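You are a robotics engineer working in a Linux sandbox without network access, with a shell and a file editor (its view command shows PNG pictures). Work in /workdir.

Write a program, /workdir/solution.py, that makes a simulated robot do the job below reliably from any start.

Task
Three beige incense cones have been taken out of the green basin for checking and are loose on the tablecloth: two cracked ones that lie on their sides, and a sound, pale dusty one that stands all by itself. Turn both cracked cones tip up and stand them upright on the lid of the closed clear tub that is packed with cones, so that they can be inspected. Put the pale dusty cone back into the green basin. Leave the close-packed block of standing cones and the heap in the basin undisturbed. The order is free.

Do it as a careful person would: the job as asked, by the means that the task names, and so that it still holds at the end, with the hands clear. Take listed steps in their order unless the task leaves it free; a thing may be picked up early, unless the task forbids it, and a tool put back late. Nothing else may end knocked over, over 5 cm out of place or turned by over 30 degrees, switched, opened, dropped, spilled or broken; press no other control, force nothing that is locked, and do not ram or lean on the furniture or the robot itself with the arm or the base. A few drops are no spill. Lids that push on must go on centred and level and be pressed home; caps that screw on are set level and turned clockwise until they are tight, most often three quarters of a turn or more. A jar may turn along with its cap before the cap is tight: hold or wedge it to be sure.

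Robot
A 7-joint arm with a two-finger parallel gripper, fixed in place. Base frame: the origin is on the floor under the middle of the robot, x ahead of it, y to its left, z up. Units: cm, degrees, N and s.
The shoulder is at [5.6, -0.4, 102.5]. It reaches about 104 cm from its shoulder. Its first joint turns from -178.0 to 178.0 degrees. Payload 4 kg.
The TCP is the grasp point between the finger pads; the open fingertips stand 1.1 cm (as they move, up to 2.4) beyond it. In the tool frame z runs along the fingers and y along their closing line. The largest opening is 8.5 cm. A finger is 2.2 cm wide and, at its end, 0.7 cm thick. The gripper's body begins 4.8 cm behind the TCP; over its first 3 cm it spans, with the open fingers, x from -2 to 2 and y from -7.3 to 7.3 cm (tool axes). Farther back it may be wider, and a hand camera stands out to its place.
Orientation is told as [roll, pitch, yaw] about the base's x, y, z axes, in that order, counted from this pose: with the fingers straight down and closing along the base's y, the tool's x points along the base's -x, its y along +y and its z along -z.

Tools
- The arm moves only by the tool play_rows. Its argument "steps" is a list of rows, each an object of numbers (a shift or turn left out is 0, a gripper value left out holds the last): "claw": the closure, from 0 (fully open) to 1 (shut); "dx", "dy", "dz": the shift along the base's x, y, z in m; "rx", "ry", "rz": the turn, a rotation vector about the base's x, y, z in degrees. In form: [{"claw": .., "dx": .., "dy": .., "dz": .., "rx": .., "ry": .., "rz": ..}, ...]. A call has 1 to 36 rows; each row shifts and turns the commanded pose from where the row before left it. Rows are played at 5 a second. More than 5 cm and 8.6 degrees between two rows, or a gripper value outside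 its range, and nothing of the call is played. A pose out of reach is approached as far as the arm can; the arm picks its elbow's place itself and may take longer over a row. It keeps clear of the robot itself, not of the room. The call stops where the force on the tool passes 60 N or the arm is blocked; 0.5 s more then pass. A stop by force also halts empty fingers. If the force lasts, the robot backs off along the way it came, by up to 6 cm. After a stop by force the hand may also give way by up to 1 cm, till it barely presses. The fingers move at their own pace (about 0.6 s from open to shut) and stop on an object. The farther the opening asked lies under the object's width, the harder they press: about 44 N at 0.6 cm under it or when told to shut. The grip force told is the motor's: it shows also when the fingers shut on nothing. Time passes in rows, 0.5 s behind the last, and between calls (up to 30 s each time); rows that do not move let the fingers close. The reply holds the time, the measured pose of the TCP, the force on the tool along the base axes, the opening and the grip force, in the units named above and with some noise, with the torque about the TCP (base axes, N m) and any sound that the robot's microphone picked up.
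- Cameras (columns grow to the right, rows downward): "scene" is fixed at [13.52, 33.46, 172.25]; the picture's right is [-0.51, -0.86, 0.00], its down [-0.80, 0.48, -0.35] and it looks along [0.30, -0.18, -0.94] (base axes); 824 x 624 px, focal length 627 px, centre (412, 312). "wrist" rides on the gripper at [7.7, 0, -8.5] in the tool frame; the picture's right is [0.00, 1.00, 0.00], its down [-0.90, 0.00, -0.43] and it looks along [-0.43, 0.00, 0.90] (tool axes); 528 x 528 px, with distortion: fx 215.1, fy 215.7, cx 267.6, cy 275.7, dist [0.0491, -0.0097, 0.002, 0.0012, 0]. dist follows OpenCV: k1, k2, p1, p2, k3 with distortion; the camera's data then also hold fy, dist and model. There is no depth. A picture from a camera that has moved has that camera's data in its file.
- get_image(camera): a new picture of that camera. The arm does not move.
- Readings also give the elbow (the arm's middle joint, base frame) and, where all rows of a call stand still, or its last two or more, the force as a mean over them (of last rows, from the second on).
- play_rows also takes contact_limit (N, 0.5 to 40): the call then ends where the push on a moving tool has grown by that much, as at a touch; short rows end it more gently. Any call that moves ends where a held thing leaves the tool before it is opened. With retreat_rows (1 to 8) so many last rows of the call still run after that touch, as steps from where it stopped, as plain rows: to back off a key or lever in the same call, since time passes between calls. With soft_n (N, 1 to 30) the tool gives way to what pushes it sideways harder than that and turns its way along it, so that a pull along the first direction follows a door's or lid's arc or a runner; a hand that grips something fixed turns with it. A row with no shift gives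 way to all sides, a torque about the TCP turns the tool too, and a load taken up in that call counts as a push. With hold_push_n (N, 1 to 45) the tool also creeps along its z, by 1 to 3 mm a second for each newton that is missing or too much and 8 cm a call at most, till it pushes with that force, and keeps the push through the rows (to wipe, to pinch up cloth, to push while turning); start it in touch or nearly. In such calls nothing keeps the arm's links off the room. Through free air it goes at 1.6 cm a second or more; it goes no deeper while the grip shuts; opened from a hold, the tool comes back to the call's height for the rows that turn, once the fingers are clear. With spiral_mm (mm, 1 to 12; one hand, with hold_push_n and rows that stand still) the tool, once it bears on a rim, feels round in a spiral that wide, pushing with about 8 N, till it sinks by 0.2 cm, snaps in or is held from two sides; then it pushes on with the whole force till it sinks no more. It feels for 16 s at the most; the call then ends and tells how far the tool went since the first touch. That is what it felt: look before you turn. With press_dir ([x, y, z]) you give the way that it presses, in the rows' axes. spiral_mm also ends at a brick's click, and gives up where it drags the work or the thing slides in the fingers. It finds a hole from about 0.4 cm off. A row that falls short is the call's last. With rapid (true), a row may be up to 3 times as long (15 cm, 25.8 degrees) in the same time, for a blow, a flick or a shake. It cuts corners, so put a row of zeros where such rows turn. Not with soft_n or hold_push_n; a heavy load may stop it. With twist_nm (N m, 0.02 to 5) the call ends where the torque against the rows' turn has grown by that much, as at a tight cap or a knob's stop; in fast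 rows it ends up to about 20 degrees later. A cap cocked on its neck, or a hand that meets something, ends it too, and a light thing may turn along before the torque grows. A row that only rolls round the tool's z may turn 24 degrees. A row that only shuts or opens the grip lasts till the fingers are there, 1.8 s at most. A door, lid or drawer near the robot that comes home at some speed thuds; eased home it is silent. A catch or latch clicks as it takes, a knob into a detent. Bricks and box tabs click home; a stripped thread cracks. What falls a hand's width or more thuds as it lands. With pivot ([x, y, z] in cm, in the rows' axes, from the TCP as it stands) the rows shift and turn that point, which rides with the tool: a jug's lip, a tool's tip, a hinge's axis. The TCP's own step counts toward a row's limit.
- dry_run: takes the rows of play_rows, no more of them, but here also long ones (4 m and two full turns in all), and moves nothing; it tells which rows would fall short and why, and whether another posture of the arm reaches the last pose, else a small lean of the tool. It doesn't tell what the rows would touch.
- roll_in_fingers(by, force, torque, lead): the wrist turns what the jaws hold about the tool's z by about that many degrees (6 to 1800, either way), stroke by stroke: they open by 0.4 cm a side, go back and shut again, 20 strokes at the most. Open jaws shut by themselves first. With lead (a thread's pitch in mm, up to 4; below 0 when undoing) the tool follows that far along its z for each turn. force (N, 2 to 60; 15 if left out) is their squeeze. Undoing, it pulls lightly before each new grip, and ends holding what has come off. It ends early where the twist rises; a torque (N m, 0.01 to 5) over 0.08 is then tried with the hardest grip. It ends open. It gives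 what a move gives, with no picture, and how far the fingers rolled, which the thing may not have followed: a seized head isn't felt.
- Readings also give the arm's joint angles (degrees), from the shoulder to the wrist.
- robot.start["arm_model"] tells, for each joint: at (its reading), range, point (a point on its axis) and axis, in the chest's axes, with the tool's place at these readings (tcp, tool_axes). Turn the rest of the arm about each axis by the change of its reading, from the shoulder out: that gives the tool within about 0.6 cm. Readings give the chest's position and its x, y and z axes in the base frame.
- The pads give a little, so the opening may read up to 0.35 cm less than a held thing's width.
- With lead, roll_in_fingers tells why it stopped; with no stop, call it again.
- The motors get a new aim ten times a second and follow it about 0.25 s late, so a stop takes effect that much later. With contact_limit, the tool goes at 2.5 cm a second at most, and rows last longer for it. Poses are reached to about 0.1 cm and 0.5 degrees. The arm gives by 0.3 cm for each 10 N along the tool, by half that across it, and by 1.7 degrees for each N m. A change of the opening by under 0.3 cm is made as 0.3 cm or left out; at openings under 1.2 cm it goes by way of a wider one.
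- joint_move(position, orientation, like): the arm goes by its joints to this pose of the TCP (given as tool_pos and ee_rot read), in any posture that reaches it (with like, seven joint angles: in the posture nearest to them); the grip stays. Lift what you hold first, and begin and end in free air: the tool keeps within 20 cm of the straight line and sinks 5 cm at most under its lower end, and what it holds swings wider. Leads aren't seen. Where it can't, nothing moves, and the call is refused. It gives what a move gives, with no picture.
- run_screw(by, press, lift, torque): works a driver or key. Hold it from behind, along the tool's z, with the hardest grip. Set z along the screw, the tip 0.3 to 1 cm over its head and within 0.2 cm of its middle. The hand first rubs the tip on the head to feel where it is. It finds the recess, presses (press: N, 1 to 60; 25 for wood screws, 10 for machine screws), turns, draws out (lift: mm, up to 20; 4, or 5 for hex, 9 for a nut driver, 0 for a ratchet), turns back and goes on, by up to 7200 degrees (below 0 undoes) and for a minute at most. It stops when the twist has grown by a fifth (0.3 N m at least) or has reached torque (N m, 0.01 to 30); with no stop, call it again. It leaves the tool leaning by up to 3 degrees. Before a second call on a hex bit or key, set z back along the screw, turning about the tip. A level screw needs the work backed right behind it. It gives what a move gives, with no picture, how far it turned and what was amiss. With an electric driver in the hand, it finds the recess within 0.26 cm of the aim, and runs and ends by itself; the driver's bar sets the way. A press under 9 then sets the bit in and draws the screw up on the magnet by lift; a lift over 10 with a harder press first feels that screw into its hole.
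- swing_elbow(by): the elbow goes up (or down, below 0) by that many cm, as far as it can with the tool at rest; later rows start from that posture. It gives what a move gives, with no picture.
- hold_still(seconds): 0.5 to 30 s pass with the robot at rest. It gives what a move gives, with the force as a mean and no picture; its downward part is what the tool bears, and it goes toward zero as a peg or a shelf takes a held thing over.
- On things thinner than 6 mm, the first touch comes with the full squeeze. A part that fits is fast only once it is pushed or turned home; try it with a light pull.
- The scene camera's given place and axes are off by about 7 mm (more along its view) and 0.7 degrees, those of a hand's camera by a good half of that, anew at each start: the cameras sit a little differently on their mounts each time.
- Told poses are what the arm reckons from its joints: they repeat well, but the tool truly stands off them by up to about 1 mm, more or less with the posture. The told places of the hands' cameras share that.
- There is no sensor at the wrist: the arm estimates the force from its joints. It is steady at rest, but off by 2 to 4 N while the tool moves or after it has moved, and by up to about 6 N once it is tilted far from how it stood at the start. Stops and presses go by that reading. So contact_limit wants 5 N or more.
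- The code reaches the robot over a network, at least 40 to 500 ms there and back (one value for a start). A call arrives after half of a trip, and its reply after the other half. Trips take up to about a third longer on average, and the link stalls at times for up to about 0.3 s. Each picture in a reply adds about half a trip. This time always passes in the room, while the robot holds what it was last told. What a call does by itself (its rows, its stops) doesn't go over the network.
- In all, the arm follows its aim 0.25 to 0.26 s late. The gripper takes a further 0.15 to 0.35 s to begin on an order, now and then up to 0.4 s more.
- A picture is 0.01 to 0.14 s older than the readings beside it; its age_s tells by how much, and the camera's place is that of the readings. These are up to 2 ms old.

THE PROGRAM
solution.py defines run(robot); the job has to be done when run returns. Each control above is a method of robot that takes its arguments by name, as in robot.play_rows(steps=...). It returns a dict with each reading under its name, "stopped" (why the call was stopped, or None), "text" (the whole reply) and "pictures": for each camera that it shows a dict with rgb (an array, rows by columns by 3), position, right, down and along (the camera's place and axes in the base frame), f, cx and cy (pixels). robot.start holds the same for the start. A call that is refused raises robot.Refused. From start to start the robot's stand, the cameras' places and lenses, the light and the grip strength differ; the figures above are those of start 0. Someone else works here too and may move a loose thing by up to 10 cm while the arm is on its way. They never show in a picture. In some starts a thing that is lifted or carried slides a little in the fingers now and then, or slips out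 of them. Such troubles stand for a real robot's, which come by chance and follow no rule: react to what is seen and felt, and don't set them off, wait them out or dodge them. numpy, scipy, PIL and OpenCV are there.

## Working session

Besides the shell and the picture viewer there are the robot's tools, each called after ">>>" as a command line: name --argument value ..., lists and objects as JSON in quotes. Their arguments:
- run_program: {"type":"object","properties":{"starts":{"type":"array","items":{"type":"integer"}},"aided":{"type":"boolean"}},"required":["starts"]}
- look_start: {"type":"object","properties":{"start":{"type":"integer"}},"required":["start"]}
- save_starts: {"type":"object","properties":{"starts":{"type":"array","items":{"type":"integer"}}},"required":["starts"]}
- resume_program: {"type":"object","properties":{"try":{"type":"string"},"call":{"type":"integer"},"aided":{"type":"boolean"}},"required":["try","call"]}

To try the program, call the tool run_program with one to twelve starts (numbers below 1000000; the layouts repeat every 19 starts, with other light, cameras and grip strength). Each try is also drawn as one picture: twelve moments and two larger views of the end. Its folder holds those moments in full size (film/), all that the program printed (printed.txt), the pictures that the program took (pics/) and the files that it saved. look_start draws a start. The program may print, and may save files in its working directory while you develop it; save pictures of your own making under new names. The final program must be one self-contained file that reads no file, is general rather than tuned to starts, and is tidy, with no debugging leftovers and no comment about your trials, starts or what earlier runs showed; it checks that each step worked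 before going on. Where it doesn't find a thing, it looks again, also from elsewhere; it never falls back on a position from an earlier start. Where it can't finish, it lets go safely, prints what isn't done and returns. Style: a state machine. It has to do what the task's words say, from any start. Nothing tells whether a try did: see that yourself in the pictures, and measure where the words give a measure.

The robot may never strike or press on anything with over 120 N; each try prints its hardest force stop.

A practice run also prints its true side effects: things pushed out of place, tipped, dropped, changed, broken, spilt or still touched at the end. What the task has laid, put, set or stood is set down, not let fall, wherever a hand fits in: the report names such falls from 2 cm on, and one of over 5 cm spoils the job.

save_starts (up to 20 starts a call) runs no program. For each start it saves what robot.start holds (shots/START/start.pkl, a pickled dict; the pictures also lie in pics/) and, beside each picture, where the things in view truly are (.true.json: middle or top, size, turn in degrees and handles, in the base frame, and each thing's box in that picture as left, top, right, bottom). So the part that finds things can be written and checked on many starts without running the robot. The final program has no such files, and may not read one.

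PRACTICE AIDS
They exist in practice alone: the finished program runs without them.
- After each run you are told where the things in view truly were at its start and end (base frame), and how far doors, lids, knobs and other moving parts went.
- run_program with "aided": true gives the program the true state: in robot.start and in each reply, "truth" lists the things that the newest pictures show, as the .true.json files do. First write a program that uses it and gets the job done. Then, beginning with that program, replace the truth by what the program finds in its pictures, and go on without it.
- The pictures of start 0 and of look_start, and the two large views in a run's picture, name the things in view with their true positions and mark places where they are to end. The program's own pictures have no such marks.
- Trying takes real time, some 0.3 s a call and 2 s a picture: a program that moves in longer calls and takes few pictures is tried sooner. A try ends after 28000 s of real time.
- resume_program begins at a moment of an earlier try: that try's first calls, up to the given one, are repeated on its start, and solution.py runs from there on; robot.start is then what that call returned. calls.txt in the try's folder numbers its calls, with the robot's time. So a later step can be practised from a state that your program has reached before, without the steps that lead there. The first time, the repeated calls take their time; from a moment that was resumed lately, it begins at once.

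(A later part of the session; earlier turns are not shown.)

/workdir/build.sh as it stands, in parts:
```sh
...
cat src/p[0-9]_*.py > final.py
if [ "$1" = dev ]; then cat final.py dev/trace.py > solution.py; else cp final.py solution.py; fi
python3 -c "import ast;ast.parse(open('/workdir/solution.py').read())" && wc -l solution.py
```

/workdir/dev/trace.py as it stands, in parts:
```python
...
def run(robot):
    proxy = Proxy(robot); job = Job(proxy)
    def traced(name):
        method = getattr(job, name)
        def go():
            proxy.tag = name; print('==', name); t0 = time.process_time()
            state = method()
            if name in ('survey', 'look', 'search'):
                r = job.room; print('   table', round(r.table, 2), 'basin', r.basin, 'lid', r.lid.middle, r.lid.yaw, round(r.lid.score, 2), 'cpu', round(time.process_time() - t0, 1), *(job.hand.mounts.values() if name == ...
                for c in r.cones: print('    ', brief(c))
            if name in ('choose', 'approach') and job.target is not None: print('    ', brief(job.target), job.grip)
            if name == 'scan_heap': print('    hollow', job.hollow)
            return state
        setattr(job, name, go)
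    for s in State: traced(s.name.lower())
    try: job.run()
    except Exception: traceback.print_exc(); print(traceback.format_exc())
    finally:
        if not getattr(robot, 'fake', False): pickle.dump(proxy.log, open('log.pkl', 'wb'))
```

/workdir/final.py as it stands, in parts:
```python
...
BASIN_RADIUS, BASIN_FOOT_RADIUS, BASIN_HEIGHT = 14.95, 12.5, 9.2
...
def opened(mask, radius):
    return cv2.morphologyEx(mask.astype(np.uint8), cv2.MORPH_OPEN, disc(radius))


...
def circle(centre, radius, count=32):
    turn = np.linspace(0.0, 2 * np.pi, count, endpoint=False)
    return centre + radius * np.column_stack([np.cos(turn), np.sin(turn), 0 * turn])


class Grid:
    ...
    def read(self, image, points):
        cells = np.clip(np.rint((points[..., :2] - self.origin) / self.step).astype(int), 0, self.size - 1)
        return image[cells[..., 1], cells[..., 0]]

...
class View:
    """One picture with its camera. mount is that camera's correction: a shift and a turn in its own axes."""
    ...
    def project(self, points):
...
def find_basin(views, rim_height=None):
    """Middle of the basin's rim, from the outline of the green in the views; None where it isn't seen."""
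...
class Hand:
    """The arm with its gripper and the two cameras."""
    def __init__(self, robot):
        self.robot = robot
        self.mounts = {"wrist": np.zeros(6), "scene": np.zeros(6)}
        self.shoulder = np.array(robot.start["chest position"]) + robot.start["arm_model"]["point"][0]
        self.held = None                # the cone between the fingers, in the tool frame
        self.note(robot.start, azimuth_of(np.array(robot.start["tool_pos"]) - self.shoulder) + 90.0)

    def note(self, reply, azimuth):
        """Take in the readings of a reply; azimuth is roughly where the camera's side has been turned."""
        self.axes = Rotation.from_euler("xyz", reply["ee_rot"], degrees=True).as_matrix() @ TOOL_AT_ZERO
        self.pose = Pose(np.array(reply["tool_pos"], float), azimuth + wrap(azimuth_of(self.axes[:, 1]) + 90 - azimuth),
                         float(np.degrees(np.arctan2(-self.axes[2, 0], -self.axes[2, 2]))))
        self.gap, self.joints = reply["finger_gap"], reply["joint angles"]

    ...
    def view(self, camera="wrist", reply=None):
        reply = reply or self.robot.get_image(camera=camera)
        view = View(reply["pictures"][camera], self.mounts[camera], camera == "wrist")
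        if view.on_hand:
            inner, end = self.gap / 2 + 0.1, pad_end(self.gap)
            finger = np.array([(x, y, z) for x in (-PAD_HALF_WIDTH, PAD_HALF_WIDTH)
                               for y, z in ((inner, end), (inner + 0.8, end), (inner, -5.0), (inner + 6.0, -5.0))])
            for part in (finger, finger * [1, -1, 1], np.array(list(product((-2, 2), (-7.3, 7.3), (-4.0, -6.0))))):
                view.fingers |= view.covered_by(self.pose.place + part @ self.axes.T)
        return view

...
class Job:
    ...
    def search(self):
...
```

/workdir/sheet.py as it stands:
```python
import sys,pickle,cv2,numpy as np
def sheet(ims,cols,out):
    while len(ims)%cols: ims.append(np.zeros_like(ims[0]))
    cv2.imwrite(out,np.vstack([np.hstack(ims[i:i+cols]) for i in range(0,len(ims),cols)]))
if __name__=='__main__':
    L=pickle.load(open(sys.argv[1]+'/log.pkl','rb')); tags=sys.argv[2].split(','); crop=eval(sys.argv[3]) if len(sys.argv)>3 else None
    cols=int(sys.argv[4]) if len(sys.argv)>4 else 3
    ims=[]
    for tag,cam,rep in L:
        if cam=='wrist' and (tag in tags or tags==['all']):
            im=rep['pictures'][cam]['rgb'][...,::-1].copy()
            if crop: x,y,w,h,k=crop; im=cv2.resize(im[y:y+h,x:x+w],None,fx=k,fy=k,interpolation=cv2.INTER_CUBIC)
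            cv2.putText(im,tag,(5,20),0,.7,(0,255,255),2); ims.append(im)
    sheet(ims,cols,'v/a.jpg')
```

>>> run_program --starts '[0]' --aided true

```text
start 0: the program ran to its end; ended at 185 s after 117 calls; force stops 0; side effects: none; picture: runs/007_start0/film.png
truly, at the start (base frame, cm): cracked cone middle [55.9, 13.3, 76.6], turned -44.0 degrees; tub lid middle [63.6, 2.9, 81.7], turned -45.0 degrees; cracked cone middle [56.0, 20.4, 76.6], turned -71.0 degrees; dusty cone middle [45.2, 17.0, 78.1], turned -45.0 degrees; basin middle [33.8, 35.4, 80.6], turned -45.0 degrees; incense cone middle [59.5, 2.9, 78.3], turned -40.0 degrees; incense cone middle [37.1, 25.9, 79.0], turned -105.0 degrees; broken cone middle [34.4, 24.2, 78.3], turned 89.0 degrees; incense cone middle [60.9, 4.2, 78.3], turned 120.0 degrees; incense cone middle [60.9, 1.5, 78.3], turned 0.0 degrees; broken cone middle [33.5, 25.6, 78.5], turned 35.0 degrees; incense cone middle [34.7, 25.5, 78.2], turned -149.0 degrees; incense cone middle [62.3, 5.6, 78.3], turned -80.0 degrees; incense cone middle [38.8, 27.2, 77.8], turned -174.0 degrees; incense cone middle [32.7, 24.7, 77.9], turned 59.0 degrees; incense cone middle [62.3, 2.9, 78.3], turned 160.0 degrees
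truly, at the end (base frame, cm): cracked cone middle [64.5, 0.2, 83.9], turned -35.0 degrees; tub lid middle [63.7, 2.9, 81.7], turned -45.0 degrees; cracked cone middle [60.5, 3.1, 83.9], turned -142.0 degrees; dusty cone middle [37.8, 30.4, 80.8], turned -44.0 degrees; basin middle [33.8, 35.4, 80.6], turned -45.0 degrees; incense cone middle [37.1, 25.9, 79.0], turned -105.0 degrees; incense cone middle [40.1, 27.5, 77.7], turned 141.0 degrees; incense cone middle [38.8, 27.2, 77.8], turned -174.0 degrees; broken cone middle [34.4, 24.2, 78.3], turned 89.0 degrees; incense cone middle [41.3, 29.3, 78.8], turned -106.0 degrees; incense cone middle [37.3, 26.4, 77.3], turned 144.0 degrees; incense cone middle [41.7, 28.4, 77.4], turned -22.0 degrees; incense cone middle [42.5, 31.1, 78.6], turned 59.0 degrees; incense cone middle [36.6, 29.0, 78.5], turned -154.0 degrees; incense cone middle [34.7, 25.5, 78.2], turned -149.0 degrees; broken cone middle [33.5, 25.6, 78.5], turned 35.0 degrees
truly, parts that move: scale tare button slides from 0 (shut) to 2 (open) mm: -0 at the start, -0 to -0 on the way, -0 at the end
1.48 [23, 48, 6, 81, -2, 55, 38] 
  103 play 19 165.1 [59.59, 1.83, 85.82] [-0.1, 86.3, -125.0] F [3.0, 2.5, 2.0] gap 1.44 [-74, 100, -71, 104, -13, 24, 122] 
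== stand
  104 pic wrist c[64.5, 0.2, 83.9]t0 t[63.6, 2.9, 81.7]t0 c[60.7, 3.5, 85.4]t9 d[37.8, 30.4, 80.8]t1 b[33.8, 35.4, 80.6]t0
   held was [-1.81  0.    1.65] [ 1.   -0.    0.08] now [-1.94 -0.25  1.81] [1.   0.08 0.01] mis=0.06 world [60.55  3.39 85.6 ] lean 6.4
  105 play 1 166.5 [59.81, 1.86, 85.5] [0.6, 85.6, -123.8] F [1.5, 2.7, 2.3] gap 1.44 [-73, 99, -70, 103, -13, 25, 121] 
  106 play 14 169.2 [59.74, 1.83, 84.5] [0.7, 85.9, -124.1] F [2.5, 3.1, 3.8] gap 1.44 [-74, 101, -70, 103, -12, 25, 122] stopped in row 10: the force on the tool changed by as much as was ask
  107 play 1 170.5 [59.74, 1.83, 84.49] [0.7, 85.9, -124.1] F [2.3, 2.8, 2.3] gap 2.96 [-74, 101, -70, 103, -12, 25, 122] 
  108 play 5 172.2 [57.17, -1.99, 85.56] [1.1, 85.9, -123.7] F [0.6, 3.4, 2.0] gap 2.96 [-79, 98, -69, 103, -12, 30, 121] 
  109 play 4 173.8 [57.2, -1.92, 93.58] [0.8, 85.8, -124.0] F [2.1, 2.4, 0.9] gap 2.96 [-80, 89, -74, 107, -16, 29, 114] 
== look
  110 play 12 176.9 [53.35, 13.92, 100.31] [0.3, 0.3, -125.2] F [0.5, 0.3, 0.5] gap 2.96 [0, 29, -27, 79, 14, 75, 27] 
  111 play 1 178.8 [53.32, 14.02, 100.15] [0.3, 0.2, -125.2] F [0.8, 0.9, 0.2] gap 8.52 [0, 30, -27, 79, 14, 74, 27] 
  112 play 4 180.3 [56.92, 6.26, 96.07] [-0.4, -14.1, -115.2] F [0.6, 0.1, -0.4] gap 8.52 [2, 40, -23, 69, 24, 85, 39] 
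  113 pic wrist c[64.5, 0.2, 83.9]t0 t[63.7, 2.9, 81.7]t0 c[60.5, 3.1, 83.9]t0 d[37.8, 30.4, 80.8]t1 b[33.8, 35.4, 80.6]t0
  114 play 5 182.4 [46.32, 3.26, 91.78] [0.2, 16.1, -136.7] F [0.4, 1.1, 1.3] gap 8.52 [-30, 19, -32, 117, -2, 35, 45] 
  115 pic wrist c[64.5, 0.2, 83.9]t0 t[63.7, 2.9, 81.7]t0 c[60.5, 3.1, 83.9]t0 d[37.8, 30.4, 80.8]t1 b[33.8, 35.4, 80.6]t0
  116 play 5 184.5 [44.96, 16.19, 95.55] [0.0, -8.0, -151.6] F [1.3, 0.1, 0.0] gap 8.52 [14, 27, -12, 90, 6, 72, 0] 
  117 pic wrist t[63.7, 2.9, 81.7]t0 c[60.5, 3.1, 83.9]t0 d[37.8, 30.4, 80.8]t1 b[33.8, 35.4, 80.6]t0
   table 76.15 basin [33.37 36.06 83.51] lid [63.37  3.18 82.25] 45.0 0.58 cpu 1.3
     c[60.44  3.2  84.1 ] az=None R=0.90 L=3.70 mis=0.01 y=0.062
     c[64.38  0.25 84.1 ] az=None R=1.01 L=3.70 mis=0.02 y=0.062
== choose
     c[55.8  20.27 76.72] az=-133 R=0.88 L=3.70 mis=0.04 y=0.056 Grip(azimuth=-133.27988282017844, tilt=5, gap=3.8, serves=True)
== finish
Done: both cracked cones stand on the lid, and the dusty one is in the basin.
```

```bash
cd /workdir && head -150 runs/007_start0/printed.txt | cut -c1-230
```

```text
== find
== survey
  1 join 0 5.1 [53.07, 14.15, 98.83] [-0.2, -0.1, -43.0] F [0.3, 0.4, -0.4] gap 8.52 [15, 28, -2, 81, 1, 72, 119] 
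  2 play 3 6.4 [58.69, 8.89, 94.25] [0.3, 0.2, -43.5] F [0.7, 0.1, 0.3] gap 8.52 [8, 35, -2, 77, 1, 68, 126] 
  3 pic wrist c[55.9, 13.3, 76.6]t101 t[63.6, 2.9, 81.7]t0 c[56.0, 20.4, 76.6]t100 d[45.2, 17.0, 78.1]t0 b[33.8, 35.4, 80.6]t0
  4 pic scene c[55.9, 13.3, 76.6]t101 t[63.6, 2.9, 81.7]t0 c[56.0, 20.4, 76.6]t100 d[45.2, 17.0, 78.1]t0 b[33.8, 35.4, 80.6]t0
  5 play 10 9.8 [56.57, 6.45, 95.63] [0.2, -14.2, -115.7] F [0.7, 0.2, -1.9] gap 8.52 [25, 38, 20, 72, 0, 79, 57] 
  6 pic wrist c[55.9, 13.3, 76.6]t101 t[63.6, 2.9, 81.7]t0 c[56.0, 20.4, 76.6]t100 d[45.2, 17.0, 78.1]t0 b[33.8, 35.4, 80.6]t0
  7 play 5 12.2 [45.74, 3.1, 91.38] [0.0, 16.2, -136.0] F [-0.9, 1.0, 0.5] gap 8.52 [7, 15, 14, 119, -27, 38, 71] 
  8 pic wrist c[55.9, 13.3, 76.6]t101 t[63.6, 2.9, 81.7]t0 c[56.0, 20.4, 76.6]t100 d[45.2, 17.0, 78.1]t0 b[33.8, 35.4, 80.6]t0
  9 play 5 14.4 [44.88, 16.34, 95.25] [0.3, -8.0, -151.7] F [1.2, 0.3, -1.1] gap 8.52 [46, 28, 34, 92, -14, 72, 20] 
  10 pic wrist c[55.9, 13.3, 76.6]t101 t[63.6, 2.9, 81.7]t0 c[56.0, 20.4, 76.6]t100 d[45.2, 17.0, 78.1]t0 b[33.8, 35.4, 80.6]t0
  11 play 10 17.5 [47.44, 19.45, 94.31] [-0.5, 0.0, 136.5] F [0.4, -0.6, -0.9] gap 8.52 [58, 31, 51, 95, -27, 66, -44] 
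  12 pic wrist c[55.9, 13.3, 76.6]t101 t[63.6, 2.9, 81.7]t0 c[56.0, 20.4, 76.6]t100 d[45.2, 17.0, 78.1]t0 b[33.8, 35.4, 80.6]t0
  13 pic scene c[55.9, 13.3, 76.6]t101 c[56.0, 20.4, 76.6]t100 d[45.2, 17.0, 78.1]t0 b[33.8, 35.4, 80.6]t0
   table 76.15 basin [33.37 36.06 83.51] lid [63.25  3.18 82.25] 45.0 0.37 cpu 6.2 [ 0.35  0.29  0.36 -0.11 -0.31 -0.18] [ 0.43 -0.68 -0.07  0.24 -0.15 -0.35]
     c[55.88 20.35 76.74] az=-133 R=0.91 L=3.72 mis=0.04 y=0.055
     D[45.15 17.05 78.08] az=None R=0.88 L=3.86 mis=0.05 y=0.041
     c[55.88 13.4  76.81] az=46 R=1.10 L=3.76 mis=0.05 y=0.055
== choose
== scan_heap
  14 play 8 26.6 [32.98, 34.93, 92.62] [0.2, 0.0, 163.8] F [0.8, 0.3, -0.3] gap 8.52 [81, 29, 43, 99, -22, 61, -47] 
  15 pic wrist c[56.0, 20.4, 76.6]t100 d[45.2, 17.0, 78.1]t0 b[33.8, 35.4, 80.6]t0
  16 play 3 28.2 [26.78, 37.15, 92.58] [0.1, -0.1, 171.9] F [1.0, 0.1, -1.2] gap 8.52 [89, 26, 40, 102, -20, 59, -49] 
  17 pic wrist c[56.0, 20.4, 76.6]t100 d[45.2, 17.0, 78.1]t0 b[33.8, 35.4, 80.6]t0
  18 play 3 30.0 [26.96, 31.19, 92.72] [-0.5, -0.2, 166.0] F [0.8, 0.9, -0.6] gap 8.52 [90, 20, 45, 111, -18, 55, -50] 
  19 pic wrist c[56.0, 20.4, 76.6]t100 d[45.2, 17.0, 78.1]t0 b[33.8, 35.4, 80.6]t0
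    hollow [37.65 30.48 78.7 ]
== choose
  20 dry every row is in reach
     D[45.15 17.05 78.08] az=None R=0.88 L=3.86 mis=0.05 y=0.041 Grip(azimuth=-36.5002312178135, tilt=0, gap=3.6, serves=True)
== approach
  21 play 1 32.4 [26.95, 31.23, 92.71] [-0.4, -0.2, 166.1] F [0.4, 1.0, -0.7] gap 3.64 [90, 20, 45, 111, -18, 55, -50] 
   REFUSED play_rows row 9 steps farther than a row can; nothing moved
Hindered in APPROACH: row 9 steps farther than a row can; nothing moved
== recover
  23 play 4 34.2 [26.95, 31.16, 96.7] [0.2, 0.2, 165.6] F [1.4, -0.2, -1.1] gap 3.64 [92, 17, 46, 107, -14, 62, -55] 
== look
  24 play 11 37.2 [53.34, 14.16, 100.07] [0.0, -0.5, 165.7] F [1.4, 0.9, -1.1] gap 3.64 [44, 32, 46, 80, -23, 78, -11] 
  25 play 1 38.8 [53.36, 14.12, 100.1] [0.0, -0.3, 165.6] F [0.5, 0.5, -0.8] gap 8.52 [44, 32, 46, 80, -23, 78, -11] 
  26 join 0 42.9 [53.34, 14.14, 100.17] [0.0, -0.1, -108.5] F [0.0, 0.0, -1.2] gap 8.52 [16, 27, -1, 79, 0, 74, 55] 
  27 play 4 44.5 [56.85, 6.06, 95.98] [-0.1, -13.7, -115.3] F [1.1, 0.0, -1.3] gap 8.52 [16, 37, 5, 71, 8, 80, 51] 
  28 pic wrist c[55.9, 13.3, 76.6]t101 t[63.6, 2.9, 81.7]t0 c[56.0, 20.4, 76.6]t100 d[45.2, 17.0, 78.1]t0 b[33.8, 35.4, 80.6]t0
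  29 play 5 46.5 [46.19, 3.33, 91.83] [0.2, 16.0, -136.6] F [0.8, 0.9, -0.1] gap 8.52 [-5, 15, -1, 118, -19, 37, 62] 
  30 pic wrist c[55.9, 13.3, 76.6]t101 t[63.6, 2.9, 81.7]t0 c[56.0, 20.4, 76.6]t100 d[45.2, 17.0, 78.1]t0 b[33.8, 35.4, 80.6]t0
  31 play 5 48.6 [44.84, 16.16, 95.5] [0.1, -8.3, -151.7] F [0.9, -0.4, -1.3] gap 8.52 [34, 26, 17, 91, -6, 72, 12] 
  32 pic wrist c[55.9, 13.3, 76.6]t101 t[63.6, 2.9, 81.7]t0 c[56.0, 20.4, 76.6]t100 d[45.2, 17.0, 78.1]t0 b[33.8, 35.4, 80.6]t0
   table 76.15 basin [33.37 36.06 83.51] lid [63.37  3.18 82.25] 45.0 0.58 cpu 2.1
     c[55.88 20.35 76.74] az=-133 R=0.92 L=3.71 mis=0.04 y=0.056
     D[45.17 17.05 78.09] az=None R=0.87 L=3.88 mis=0.05 y=0.042
     c[55.87 13.39 76.81] az=46 R=1.09 L=3.76 mis=0.06 y=0.054
== choose
  33 dry every row is in reach
     D[45.17 17.05 78.09] az=None R=0.87 L=3.88 mis=0.05 y=0.042 Grip(azimuth=-36.515519478808386, tilt=0, gap=3.6, serves=True)
== approach
  34 play 1 53.0 [44.85, 16.14, 95.47] [-0.1, -8.3, -151.6] F [1.0, -0.8, -0.8] gap 3.64 [34, 26, 17, 91, -6, 72, 12] 
  35 play 9 55.6 [45.24, 17.02, 84.42] [-0.1, 0.2, 143.3] F [0.6, 0.6, -0.6] gap 3.64 [45, 33, 31, 108, -23, 45, -38] 
  36 pic wrist c[55.9, 13.3, 76.6]t101 c[56.0, 20.4, 76.6]t100 d[45.2, 17.0, 78.1]t0 b[33.8, 35.4, 80.6]t0
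  37 play 1 56.9 [45.18, 17.16, 82.89] [-0.1, 0.2, 143.5] F [-0.1, 1.2, -0.3] gap 3.64 [44, 34, 30, 109, -24, 43, -37] 
  38 play 6 58.8 [45.14, 17.07, 79.97] [0.1, -0.4, 143.5] F [1.8, 0.2, 0.8] gap 3.64 [42, 38, 27, 110, -27, 39, -35] 
  39 pic wrist c[55.9, 13.3, 76.6]t101 c[56.0, 20.4, 76.6]t100 d[45.2, 17.0, 78.1]t0 b[33.8, 35.4, 80.6]t0
     D[45.16 17.14 78.1 ] az=None R=0.89 L=3.91 mis=0.04 y=0.041 Grip(azimuth=-36.515519478808386, tilt=0, gap=3.6, serves=True)
== grasp
  40 play 1 60.1 [45.19, 17.16, 79.93] [0.0, 0.1, 143.5] F [1.4, -0.7, -0.1] gap 3.64 [42, 38, 27, 110, -26, 39, -35] 
  41 play 1 61.6 [45.19, 17.17, 79.92] [0.0, 0.1, 143.5] F [1.3, -0.8, -0.2] gap 1.28 [42, 38, 27, 110, -26, 39, -35] 
  42 play 3 62.9 [45.17, 17.13, 81.44] [0.0, 0.1, 143.5] F [0.7, 0.2, -0.4] gap 1.28 [43, 36, 28, 109, -25, 41, -36] 
== put_back
  43 play 7 65.1 [49.78, 21.69, 81.45] [0.1, 0.1, 143.6] F [0.8, -0.6, -0.9] gap 1.28 [44, 42, 28, 97, -25, 48, -41] 
  44 play 2 66.2 [49.77, 21.64, 82.53] [0.0, 0.1, 143.6] F [0.4, 0.4, -1.5] gap 1.28 [44, 41, 29, 96, -24, 49, -42] 
  45 play 16 70.1 [37.66, 30.54, 85.75] [0.0, 0.2, 143.6] F [0.4, 0.2, 1.2] gap 1.28 [65, 33, 31, 104, -21, 49, -60] 
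  46 play 1 71.1 [37.63, 30.45, 85.09] [0.1, 0.1, 143.5] F [0.9, -0.7, 0.9] gap 1.28 [64, 33, 30, 105, -22, 48, -60] 
  47 play 14 74.7 [37.63, 30.49, 82.97] [0.0, 0.1, 143.5] F [0.2, 0.0, -0.9] gap 1.28 [64, 36, 29, 106, -23, 44, -58] 
  48 play 1 75.8 [37.62, 30.49, 82.97] [0.0, 0.1, 143.5] F [0.2, -0.1, -0.8] gap 2.52 [64, 36, 29, 106, -24, 44, -58] 
  49 play 7 78.0 [37.66, 30.48, 88.96] [0.0, 0.2, 143.6] F [0.8, -0.6, -0.8] gap 2.52 [66, 30, 32, 102, -19, 53, -62] 
== look
  50 play 15 81.8 [53.41, 14.13, 100.25] [-0.2, -0.3, -108.3] F [0.5, 0.5, 0.1] gap 2.52 [22, 27, 10, 79, -4, 74, 59] 
  51 play 1 83.4 [53.42, 14.11, 100.2] [-0.2, -0.3, -108.4] F [0.4, 0.5, -0.5] gap 8.52 [22, 28, 10, 79, -4, 74, 59] 
  52 play 4 84.9 [56.81, 6.27, 96.02] [-0.1, -13.9, -115.3] F [1.7, 0.2, -1.4] gap 8.52 [22, 38, 16, 71, 2, 80, 56] 
  53 pic wrist c[55.9, 13.3, 76.6]t101 t[63.6, 2.9, 81.7]t0 c[56.0, 20.4, 76.6]t100 d[37.8, 30.4, 80.8]t1 b[33.8, 35.4, 80.6]t0
  54 play 5 86.9 [46.35, 3.23, 91.83] [0.3, 16.2, -136.7] F [0.4, 1.0, 0.2] gap 8.52 [4, 15, 11, 118, -24, 38, 67] 
  55 pic wrist c[55.9, 13.3, 76.6]t101 t[63.6, 2.9, 81.7]t0 c[56.0, 20.4, 76.6]t100 d[37.8, 30.4, 80.8]t1 b[33.8, 35.4, 80.6]t0
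  56 play 5 89.0 [44.86, 16.19, 95.48] [0.0, -8.3, -151.5] F [1.2, 0.1, -0.4] gap 8.52 [42, 27, 28, 92, -11, 72, 17] 
  57 pic wrist c[55.9, 13.3, 76.6]t101 t[63.6, 2.9, 81.7]t0 c[56.0, 20.4, 76.6]t100 d[37.8, 30.4, 80.8]t1 b[33.8, 35.4, 80.6]t0
   table 76.15 basin [33.37 36.06 83.51] lid [63.37  3.18 82.25] 45.0 0.56 cpu 1.6
     c[55.91 20.36 76.73] az=-133 R=0.91 L=3.72 mis=0.05 y=0.055
     c[55.89 13.4  76.81] az=46 R=1.09 L=3.75 mis=0.05 y=0.054
== choose
  58 dry every row is in reach
     c[55.89 13.4  76.81] az=46 R=1.09 L=3.75 mis=0.05 y=0.054 Grip(azimuth=46.208290778015154, tilt=5, gap=3.8, serves=True)
== approach
  59 play 1 92.7 [44.9, 16.16, 95.47] [-0.2, -8.2, -151.4] F [1.2, 0.1, -0.7] gap 3.76 [42, 27, 28, 92, -11, 72, 17] 
  60 play 6 94.8 [56.29, 13.72, 83.14] [0.1, -5.1, -134.1] F [0.7, -0.6, -0.8] gap 3.76 [28, 45, 20, 83, -13, 59, 40] 
  61 pic wrist c[55.9, 13.3, 76.6]t101 t[63.6, 2.9, 81.7]t0 c[56.0, 20.4, 76.6]t100 d[37.8, 30.4, 80.8]t1 b[33.8, 35.4, 80.6]t0
  62 play 1 96.1 [56.19, 13.82, 81.72] [-0.3, -5.1, -133.0] F [0.3, -0.6, -0.2] gap 3.76 [28, 46, 19, 84, -13, 57, 41] 
  63 play 5 97.8 [56.05, 13.56, 79.49] [0.2, -5.0, -133.6] F [0.6, 0.1, 0.0] gap 3.76 [28, 48, 20, 86, -14, 54, 42] 
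  64 pic wrist c[55.9, 13.3, 76.6]t101 t[63.6, 2.9, 81.7]t0 c[56.0, 20.4, 76.6]t100 d[37.8, 30.4, 80.8]t1 b[33.8, 35.4, 80.6]t0
     c[55.99 13.53 76.79] az=47 R=1.06 L=3.70 mis=0.05 y=0.050 Grip(azimuth=46.89696709868973, tilt=5, gap=3.8, serves=True)
== grasp
  65 play 1 99.2 [56.06, 13.57, 79.33] [-0.3, -5.0, -133.1] F [1.4, 0.9, -0.1] gap 3.76 [28, 48, 19, 85, -14, 54, 42] 
  66 play 10 102.0 [56.13, 13.68, 78.36] [0.1, -4.9, -133.1] F [0.2, 0.5, 1.2] gap 3.76 [28, 49, 19, 86, -14, 52, 42] stopped in row 10: the force on the tool changed by as much as was ask
  67 play 1 103.0 [56.08, 13.57, 78.48] [0.2, -4.9, -133.1] F [1.1, -0.5, -0.4] gap 3.76 [28, 48, 19, 86, -14, 52, 42] 
  68 play 1 104.5 [56.04, 13.61, 78.52] [0.2, -4.9, -133.1] F [1.0, -0.2, -0.7] gap 1.72 [28, 48, 19, 86, -14, 52, 42] 
  69 play 4 106.0 [56.17, 13.63, 80.05] [-0.3, -4.9, -133.1] F [1.0, 0.9, -1.1] gap 1.72 [27, 47, 19, 85, -14, 55, 42] 
== turn_up
  70 dry every row is in reach
  71 play 2 107.3 [57.01, 14.71, 79.99] [0.2, -4.8, -125.0] F [0.3, 0.7, -0.5] gap 1.72 [28, 48, 17, 83, -12, 55, 47] 
  72 play 19 111.8 [63.62, -0.71, 86.33] [4.8, 86.1, -120.2] F [2.7, 2.7, 2.0] gap 1.72 [-62, 82, -48, 95, -57, 46, 152] 
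  73 play 1 112.7 [63.7, -0.63, 85.84] [-3.3, 85.9, -127.8] F [2.3, 2.3, 1.5] gap 1.72 [-61, 82, -47, 94, -56, 46, 151] 
== stand
  74 pic wrist c[64.7, 1.0, 85.5]t11 t[63.6, 2.9, 81.7]t0 c[56.0, 20.4, 76.6]t100 d[37.8, 30.4, 80.8]t1 b[33.8, 35.4, 80.6]t0
   held was [-1.78  0.    1.49] [0.99 0.   0.13] now [-1.79 -0.22  1.8 ] [ 1.    0.06 -0.02] mis=0.04 world [64.62  0.89 85.77] lean 4.6
  75 play 2 114.2 [63.62, -1.01, 85.26] [4.3, 86.0, -120.7] F [1.4, 3.0, 1.9] gap 1.72 [-62, 83, -47, 94, -56, 46, 152] 
  76 play 14 117.0 [63.67, -0.96, 84.41] [-1.5, 86.3, -126.5] F [0.9, 2.0, 3.8] gap 1.72 [-62, 84, -47, 94, -56, 46, 152] stopped in row 10: the force on the tool changed by as much as was ask
  77 play 1 118.1 [63.66, -0.95, 84.41] [-0.8, 85.8, -125.7] F [1.1, 1.8, 2.2] gap 3.2 [-61, 83, -47, 94, -56, 46, 152] 
  78 play 5 119.8 [61.09, -4.7, 85.56] [-0.5, 85.7, -125.6] F [1.5, 1.9, 1.9] gap 3.2 [-66, 81, -45, 94, -53, 51, 149] 
  79 play 4 121.3 [61.07, -4.66, 93.57] [-0.7, 85.6, -125.7] F [1.3, 2.0, 1.0] gap 3.2 [-67, 71, -48, 98, -55, 51, 143] 
== look
  80 play 12 124.5 [53.44, 13.98, 100.2] [0.2, 0.4, -125.0] F [1.2, 0.1, -1.0] gap 3.2 [19, 27, 4, 80, -2, 73, 40] 
  81 play 1 126.2 [53.45, 14.03, 100.15] [0.1, 0.5, -124.9] F [0.5, 1.1, -1.0] gap 8.52 [19, 27, 4, 80, -2, 73, 40] 
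  82 play 4 127.7 [56.88, 6.17, 95.97] [-0.3, -14.2, -115.3] F [1.2, 0.3, -0.6] gap 8.52 [16, 38, 6, 70, 8, 81, 51] 
  83 pic wrist c[64.5, 0.2, 83.9]t0 t[63.6, 2.9, 81.7]t0 c[56.0, 20.4, 76.6]t100 d[37.8, 30.4, 80.8]t1 b[33.8, 35.4, 80.6]t0
  84 play 5 129.9 [46.29, 3.33, 91.78] [0.1, 16.0, -136.6] F [0.3, 0.8, 0.4] gap 8.52 [-5, 16, -1, 118, -19, 37, 62] 
  85 pic wrist c[64.5, 0.2, 83.9]t0 t[63.6, 2.9, 81.7]t0 c[56.0, 20.4, 76.6]t100 d[37.8, 30.4, 80.8]t1 b[33.8, 35.4, 80.6]t0
  86 play 5 132.1 [44.91, 16.11, 95.56] [0.4, -7.9, -152.2] F [0.3, 0.0, -0.1] gap 8.52 [35, 26, 18, 92, -6, 71, 12] 
  87 pic wrist t[63.6, 2.9, 81.7]t0 c[56.0, 20.4, 76.6]t100 d[37.8, 30.4, 80.8]t1 b[33.8, 35.4, 80.6]t0
   table 76.15 basin [33.37 36.06 83.51] lid [63.37  3.18 82.25] 45.0 0.58 cpu 1.3
     c[64.35  0.29 84.1 ] az=None R=1.01 L=3.70 mis=0.02 y=0.064
     c[55.91 20.38 76.73] az=-133 R=0.91 L=3.73 mis=0.05 y=0.056
== choose
  88 dry every row is in reach
     c[55.91 20.38 76.73] az=-133 R=0.91 L=3.73 mis=0.05 y=0.056 Grip(azimuth=-133.33764237201157, tilt=5, gap=3.8, serves=True)
== approach
  89 play 1 135.4 [44.91, 16.14, 95.58] [0.1, -7.8, -152.0] F [0.6, 0.0, 0.0] gap 3.76 [35, 26, 18, 92, -7, 71, 12] 
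  90 play 22 140.5 [55.5, 20.12, 83.22] [-0.2, -5.1, 46.5] F [1.2, 0.1, 0.3] gap 3.76 [50, 49, 51, 92, -47, 58, -118] 
  91 pic wrist t[63.6, 2.9, 81.7]t0 c[56.0, 20.4, 76.6]t100 d[37.8, 30.4, 80.8]t1 b[33.8, 35.4, 80.6]t0
  92 play 1 142.1 [55.55, 19.98, 81.74] [0.3, -5.1, 46.7] F [0.1, 0.1, 0.0] gap 3.76 [49, 50, 50, 92, -48, 57, -116] 
  93 play 5 143.8 [55.67, 20.2, 79.41] [-0.2, -5.1, 46.2] F [0.6, 0.5, 0.7] gap 3.76 [49, 52, 48, 93, -50, 54, -116] 
  94 pic wrist c[56.0, 20.4, 76.6]t100 d[37.8, 30.4, 80.8]t1 b[33.8, 35.4, 80.6]t0
     c[55.8  20.27 76.72] az=-133 R=0.88 L=3.70 mis=0.04 y=0.056 Grip(azimuth=-133.27988282017844, tilt=5, gap=3.8, serves=True)
== grasp
  95 play 1 145.1 [55.75, 20.15, 79.24] [-0.1, -5.1, 46.7] F [0.3, 0.2, 0.0] gap 3.76 [48, 52, 48, 93, -50, 54, -115] 
  96 play 9 147.7 [55.68, 20.14, 78.34] [0.1, -4.7, 46.7] F [1.1, 0.7, 0.3] gap 3.76 [48, 53, 47, 93, -51, 53, -115] stopped in row 9: the force on the tool changed by as much as was aske
  97 play 1 148.6 [55.75, 20.16, 78.48] [0.1, -4.7, 46.7] F [0.4, 0.0, -0.4] gap 3.76 [48, 53, 47, 93, -51, 53, -115] 
  98 play 1 149.9 [55.75, 20.16, 78.51] [0.1, -4.7, 46.7] F [0.7, 0.7, -0.1] gap 1.48 [48, 53, 47, 93, -51, 53, -115] 
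  99 play 3 151.2 [55.64, 20.12, 80.02] [0.1, -4.7, 46.7] F [1.1, 0.1, -0.5] gap 1.48 [48, 51, 48, 92, -49, 55, -116] 
== turn_up
  100 dry every row is in reach
  101 play 36 159.4 [57.11, 16.51, 80.05] [-0.2, -5.0, -134.4] F [0.6, 1.1, 0.4] gap 1.48 [24, 48, 9, 80, -5, 56, 31] 
  102 play 2 160.5 [57.33, 16.38, 79.95] [0.2, -4.7, -124.9] F [1.2, 0.7, -0.5] gap 1.48 [23, 48, 6, 81, -2, 55, 38] 
  103 play 19 165.1 [59.59, 1.83, 85.82] [-0.1, 86.3, -125.0] F [3.0, 2.5, 2.0] gap 1.44 [-74, 100, -71, 104, -13, 24, 122] 
```

View /workdir/runs/007_start0/film.png

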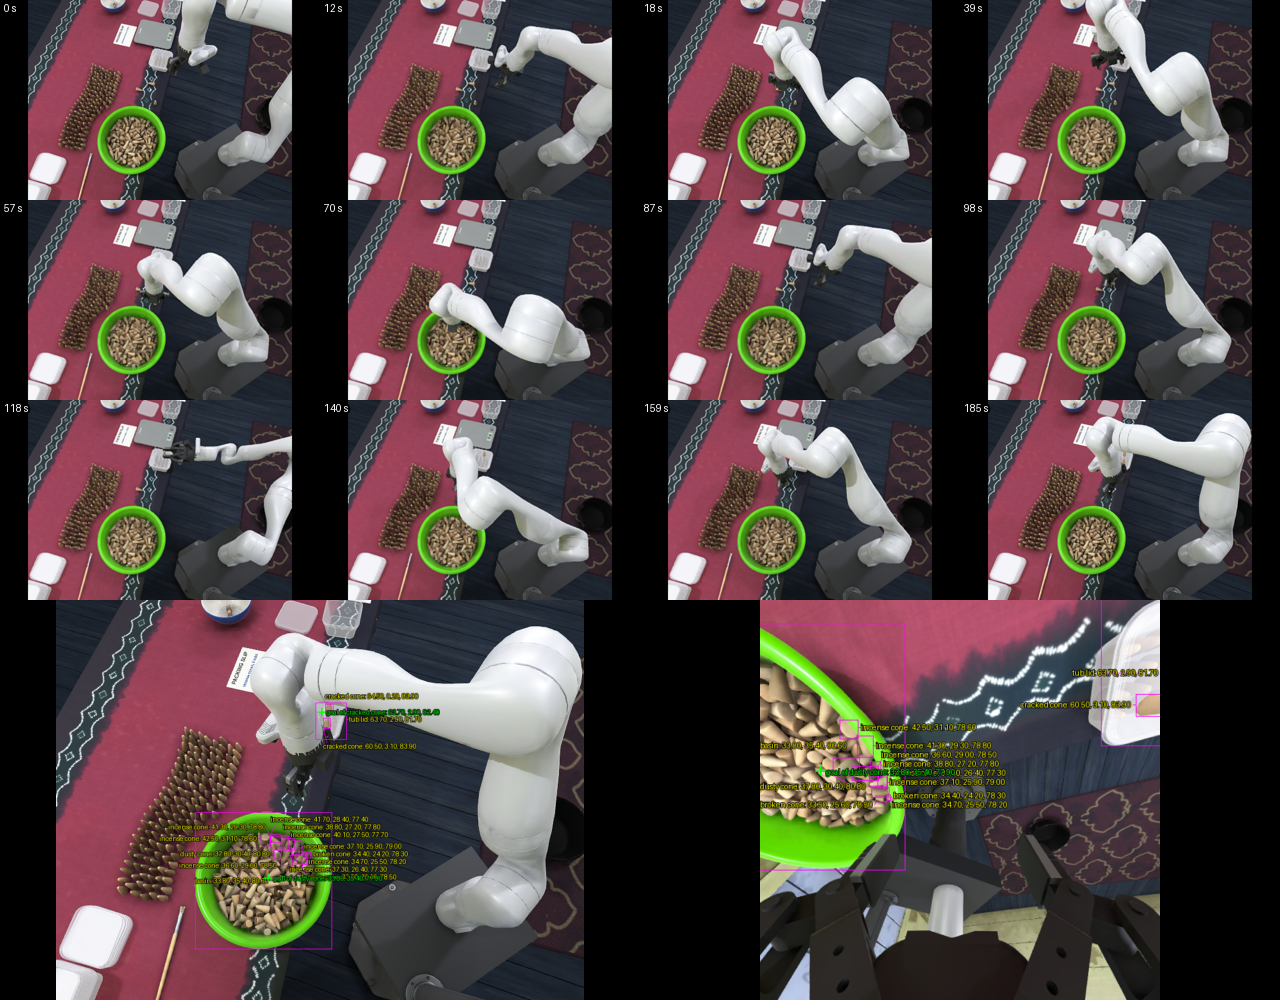

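```bash
cd /workdir && cat > rp.py <<'EOF'
"""offline helpers: load a run's log, rebuild views"""
import pickle,time,sys,glob,re
exec(open('/workdir/final.py').read())
from sheet import sheet
np.set_printoptions(precision=2,suppress=True,linewidth=200)
def rundir(n): return glob.glob(f'/workdir/runs/{int(n):03d}_*')[0]
class Log:
    def __init__(s,n):
        s.dir=rundir(n); s.L=pickle.load(open(s.dir+'/log.pkl','rb')); s.text=open(s.dir+'/printed.txt').read()
        class R: start=s.L[0][3]
        s.hand=Hand(R)
        m=re.search(r'table ([\d.]+) .*cpu [\d.]+ \[(.*?)\] \[(.*?)\]',s.text)
        if m:
            s.table=float(m[1]); s.hand.mounts['wrist'][:]=np.array(m[2].split(),float); s.hand.mounts['scene'][:]=np.array(m[3].split(),float)
    def view(s,i):
        if i==0: return s.hand.view('scene',s.L[0][3])
        j=max(k for k in range(i) if 'tool_pos' in s.L[k][3]); s.hand.note(s.L[j][3],0.)
        return s.hand.view(s.L[i][2]['camera'],s.L[i][3])
    def pics(s,tag=None,cam='wrist'): return [i for i,e in enumerate(s.L) if e[1]=='get_image' and e[2]['camera']==cam and tag in(None,e[0])]
    def truth(s,i,name): return [t for t in s.L[i][3].get('truth',[]) if t['name']==name]
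def bgr(v): return v.rgb[...,::-1].copy()
def label(im,t): cv2.putText(im,str(t),(5,20),0,.7,(0,255,255),2); return im
if __name__=='__main__':
    g=Log(sys.argv[1]); ids=eval(sys.argv[2]) if len(sys.argv)>2 else g.pics(); crop=eval(sys.argv[3]) if len(sys.argv)>3 else None
    ims=[]
    for i in ids:
        im=bgr(g.view(i))
        if crop: x,y,w,h,k=crop; im=cv2.resize(im[y:y+h,x:x+w],None,fx=k,fy=k,interpolation=cv2.INTER_CUBIC)
        ims.append(label(cv2.resize(im,ims[0].shape[1::-1]) if ims else im,i))
    sheet(ims,int(sys.argv[4]) if len(sys.argv)>4 else 3,'/workdir/v/a.jpg')
EOF
python3 - <<'EOF'
from rp import *
g=Log(7); ims=[]
for i in g.pics('survey')+g.pics('scan_heap')[:1]:
    v=g.view(i); print(i,find_basin([v],84.7)); im=bgr(v); im[v.fingers]//=2
    for p in v.project(circle(np.array([33.8,35.4,84.7]),BASIN_RADIUS,90)): cv2.circle(im,tuple(np.rint(p).astype(int).tolist()),1,(0,0,255),-1)
    c=cv2.findContours(opened(v.green,2),cv2.RETR_EXTERNAL,cv2.CHAIN_APPROX_NONE)[0]; cv2.drawContours(im,c,-1,(255,0,0),1)
    ims.append(label(im,i))
sheet(ims,3,'v/a.jpg')
EOF
```

```text
Traceback (most recent call last):
  File "<stdin>", line 2, in <module>
  File "/workdir/rp.py", line 9, in __init__
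    s.dir=rundir(n); s.L=pickle.load(open(s.dir+'/log.pkl','rb')); s.text=open(s.dir+'/printed.txt').read()
                                     ~~~~^^^^^^^^^^^^^^^^^^^^^^^
FileNotFoundError: [Errno 2] No such file or directory: '/workdir/runs/007_start0/log.pkl'
```

View /workdir/v/a.jpg

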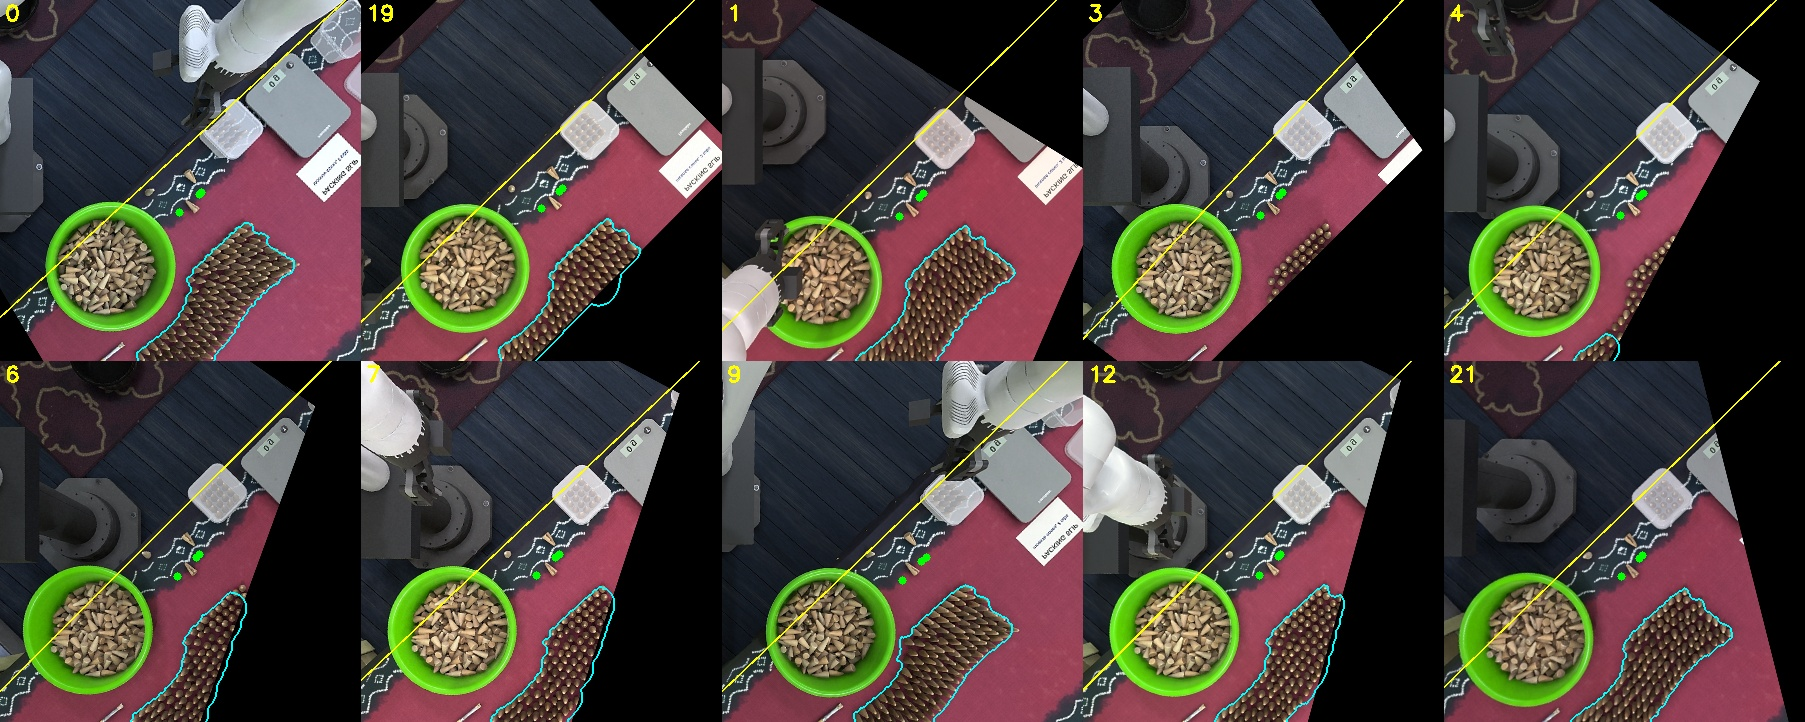

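```bash
cd /workdir && ls -la runs/007_start0 runs/007_start0/pics | head -40; tail -5 runs/007_start0/printed.txt; head -20 runs/007_start0/calls.txt | cut -c1-200; cat runs/007_start0/pics/*wrist*.json | head -c 900
```

```text
runs/007_start0:
total 1620
drwxr-xr-x 4 agent agent    4096 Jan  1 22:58 .
drwxr-xr-x 6 agent agent    4096 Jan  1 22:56 ..
-rw-r--r-- 1 agent agent    2365 Jan  1  1970 calls.txt
drwxr-xr-x 2 agent agent    4096 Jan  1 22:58 film
-rw-r--r-- 1 agent agent 1546419 Jan  1  1970 film.png
drwxr-xr-x 2 agent agent    4096 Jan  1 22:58 pics
-rw-r--r-- 1 agent agent   16548 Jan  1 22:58 printed.txt
-rw-r--r-- 1 agent agent   65166 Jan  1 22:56 solution.py

runs/007_start0/pics:
total 13904
drwxr-xr-x 2 agent agent   4096 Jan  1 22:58 .
drwxr-xr-x 4 agent agent   4096 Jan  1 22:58 ..
-rw-r--r-- 1 agent agent    196 Jan  1  1970 000_scene.json
-rw-r--r-- 1 agent agent 873139 Jan  1  1970 000_scene.png
-rw-r--r-- 1 agent agent    270 Jan  1  1970 000_wrist.json
-rw-r--r-- 1 agent agent 429387 Jan  1  1970 000_wrist.png
-rw-r--r-- 1 agent agent    273 Jan  1  1970 004_wrist.json
-rw-r--r-- 1 agent agent 390892 Jan  1  1970 004_wrist.png
-rw-r--r-- 1 agent agent    197 Jan  1  1970 005_scene.json
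-rw-r--r-- 1 agent agent 863566 Jan  1  1970 005_scene.png
-rw-r--r-- 1 agent agent    274 Jan  1  1970 007_wrist.json
-rw-r--r-- 1 agent agent 391726 Jan  1  1970 007_wrist.png
-rw-r--r-- 1 agent agent    276 Jan  1  1970 010_wrist.json
-rw-r--r-- 1 agent agent 371338 Jan  1  1970 010_wrist.png
-rw-r--r-- 1 agent agent    276 Jan  1  1970 012_wrist.json
-rw-r--r-- 1 agent agent 418538 Jan  1  1970 012_wrist.png
-rw-r--r-- 1 agent agent    274 Jan  1  1970 015_wrist.json
-rw-r--r-- 1 agent agent 417779 Jan  1  1970 015_wrist.png
-rw-r--r-- 1 agent agent    197 Jan  1  1970 016_scene.json
-rw-r--r-- 1 agent agent 865171 Jan  1  1970 016_scene.png
-rw-r--r-- 1 agent agent    273 Jan  1  1970 019_wrist.json
-rw-r--r-- 1 agent agent 429548 Jan  1  1970 019_wrist.png
-rw-r--r-- 1 agent agent    275 Jan  1  1970 021_wrist.json
-rw-r--r-- 1 agent agent 428363 Jan  1  1970 021_wrist.png
-rw-r--r-- 1 agent agent    276 Jan  1  1970 023_wrist.json
-rw-r--r-- 1 agent agent 423827 Jan  1  1970 023_wrist.png
-rw-r--r-- 1 agent agent    276 Jan  1  1970 035_wrist.json
     c[64.38  0.25 84.1 ] az=None R=1.01 L=3.70 mis=0.02 y=0.062
== choose
     c[55.8  20.27 76.72] az=-133 R=0.88 L=3.70 mis=0.04 y=0.056 Grip(azimuth=-133.27988282017844, tilt=5, gap=3.8, serves=True)
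== finish
Done: both cracked cones stand on the lid, and the dusty one is in the basin.
1 5.1 s joint_move
2 6.4 s play_rows
3 6.6 s get_image
4 7.0 s get_image
5 9.8 s play_rows
6 10.2 s get_image
7 12.2 s play_rows
8 12.5 s get_image
9 14.4 s play_rows
10 14.7 s get_image
11 17.5 s play_rows
12 17.8 s get_image
13 18.1 s get_image
14 26.6 s play_rows
15 26.8 s get_image
16 28.2 s play_rows
17 28.5 s get_image
18 30.0 s play_rows
19 30.2 s get_image
20 30.9 s dry_run
{"position": [33.93, 5.69, 117.38], "right": [-0.0014, 1.0, -0.0003], "down": [0.9028, 0.0014, 0.4301], "along": [0.4301, 0.0003, -0.9028], "f": 215.1, "cx": 267.6, "cy": 275.7, "fy": 215.7, "dist": [0.0491, -0.0097, 0.002, 0.0012, 0], "model": "radial", "age_s": 0.121}{"position": [53.05, 14.08, 102.71], "right": [0.6877, 0.726, 0.0044], "down": [0.6545, -0.6227, 0.4289], "along": [0.3142, -0.2921, -0.9033], "f": 215.1, "cx": 267.6, "cy": 275.7, "fy": 215.7, "dist": [0.0491, -0.0097, 0.002, 0.0012, 0], "model": "radial", "age_s": 0.111}{"position": [60.6, 15.05, 101.89], "right": [0.9031, -0.4295, 0.0032], "down": [-0.3324, -0.694, 0.6386], "along": [-0.272, -0.5778, -0.7695], "f": 215.1, "cx": 267.6, "cy": 275.7, "fy": 215.7, "dist": [0.0491, -0.0097, 0.002, 0.0012, 0], "model": "radial", "age_s": 0.136}{"position": [49.35, 6.61, 101.66], "right": [0.6956, -0.7184, 0.0009], "down": [-0
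```

```bash
cd /workdir && python3 - <<'EOF'
p='dev/trace.py'; s=open(p).read()
s=s.replace("pickle.dump(proxy.log, open('log.pkl', 'wb'))","pickle.dump([(t, n, kw, {**r, 'pictures': {c: {k: v for k, v in p.items() if k != 'rgb'} for c, p in r.get('pictures', {}).items()}}) for t, n, kw, r in proxy.log], open('log.pkl', 'wb'))")
open(p,'w').write(s)
p='rp.py'; s=open(p).read()
s=s.replace("        class R:","""        files=sorted(glob.glob(s.dir+'/pics/*.png')); rd=lambda f:cv2.imread(f)[...,::-1].copy()
        s.L[0][3]['pictures']['scene']['rgb']=rd(files[0]); s.L[0][3]['pictures']['wrist']['rgb']=rd(files[1])
        for f,e in zip(files[2:],[e for e in s.L if e[1]=='get_image']): e[3]['pictures'][e[2]['camera']]['rgb']=rd(f)
        class R:""")
open(p,'w').write(s)
EOF
python3 - <<'EOF'
from rp import *
import json
ims=[]; mw=np.array([0.35,0.29,0.36,-0.11,-0.31,-0.18])
for f in sorted(glob.glob('runs/007_start0/pics/*wrist.png'))[1:7]:
    p=json.load(open(f[:-3]+'json')); p['rgb']=cv2.imread(f)[...,::-1].copy()
    v=View(p,mw,True); print(f,find_basin([v],84.7)); im=bgr(v)
    for p in v.project(circle(np.array([33.8,35.4,84.7]),BASIN_RADIUS,90)): cv2.circle(im,tuple(np.rint(p).astype(int).tolist()),1,(0,0,255),-1)
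    c=cv2.findContours(opened(v.green,2),cv2.RETR_EXTERNAL,cv2.CHAIN_APPROX_NONE)[0]; cv2.drawContours(im,c,-1,(255,0,0),1)
    ims.append(im)
sheet(ims,3,'v/a.jpg')
EOF
```

```text
runs/007_start0/pics/004_wrist.png None
runs/007_start0/pics/007_wrist.png None
runs/007_start0/pics/010_wrist.png None
runs/007_start0/pics/012_wrist.png [33.9  35.07 84.7 ]
runs/007_start0/pics/015_wrist.png None
runs/007_start0/pics/019_wrist.png [33.66 35.37 84.7 ]
```

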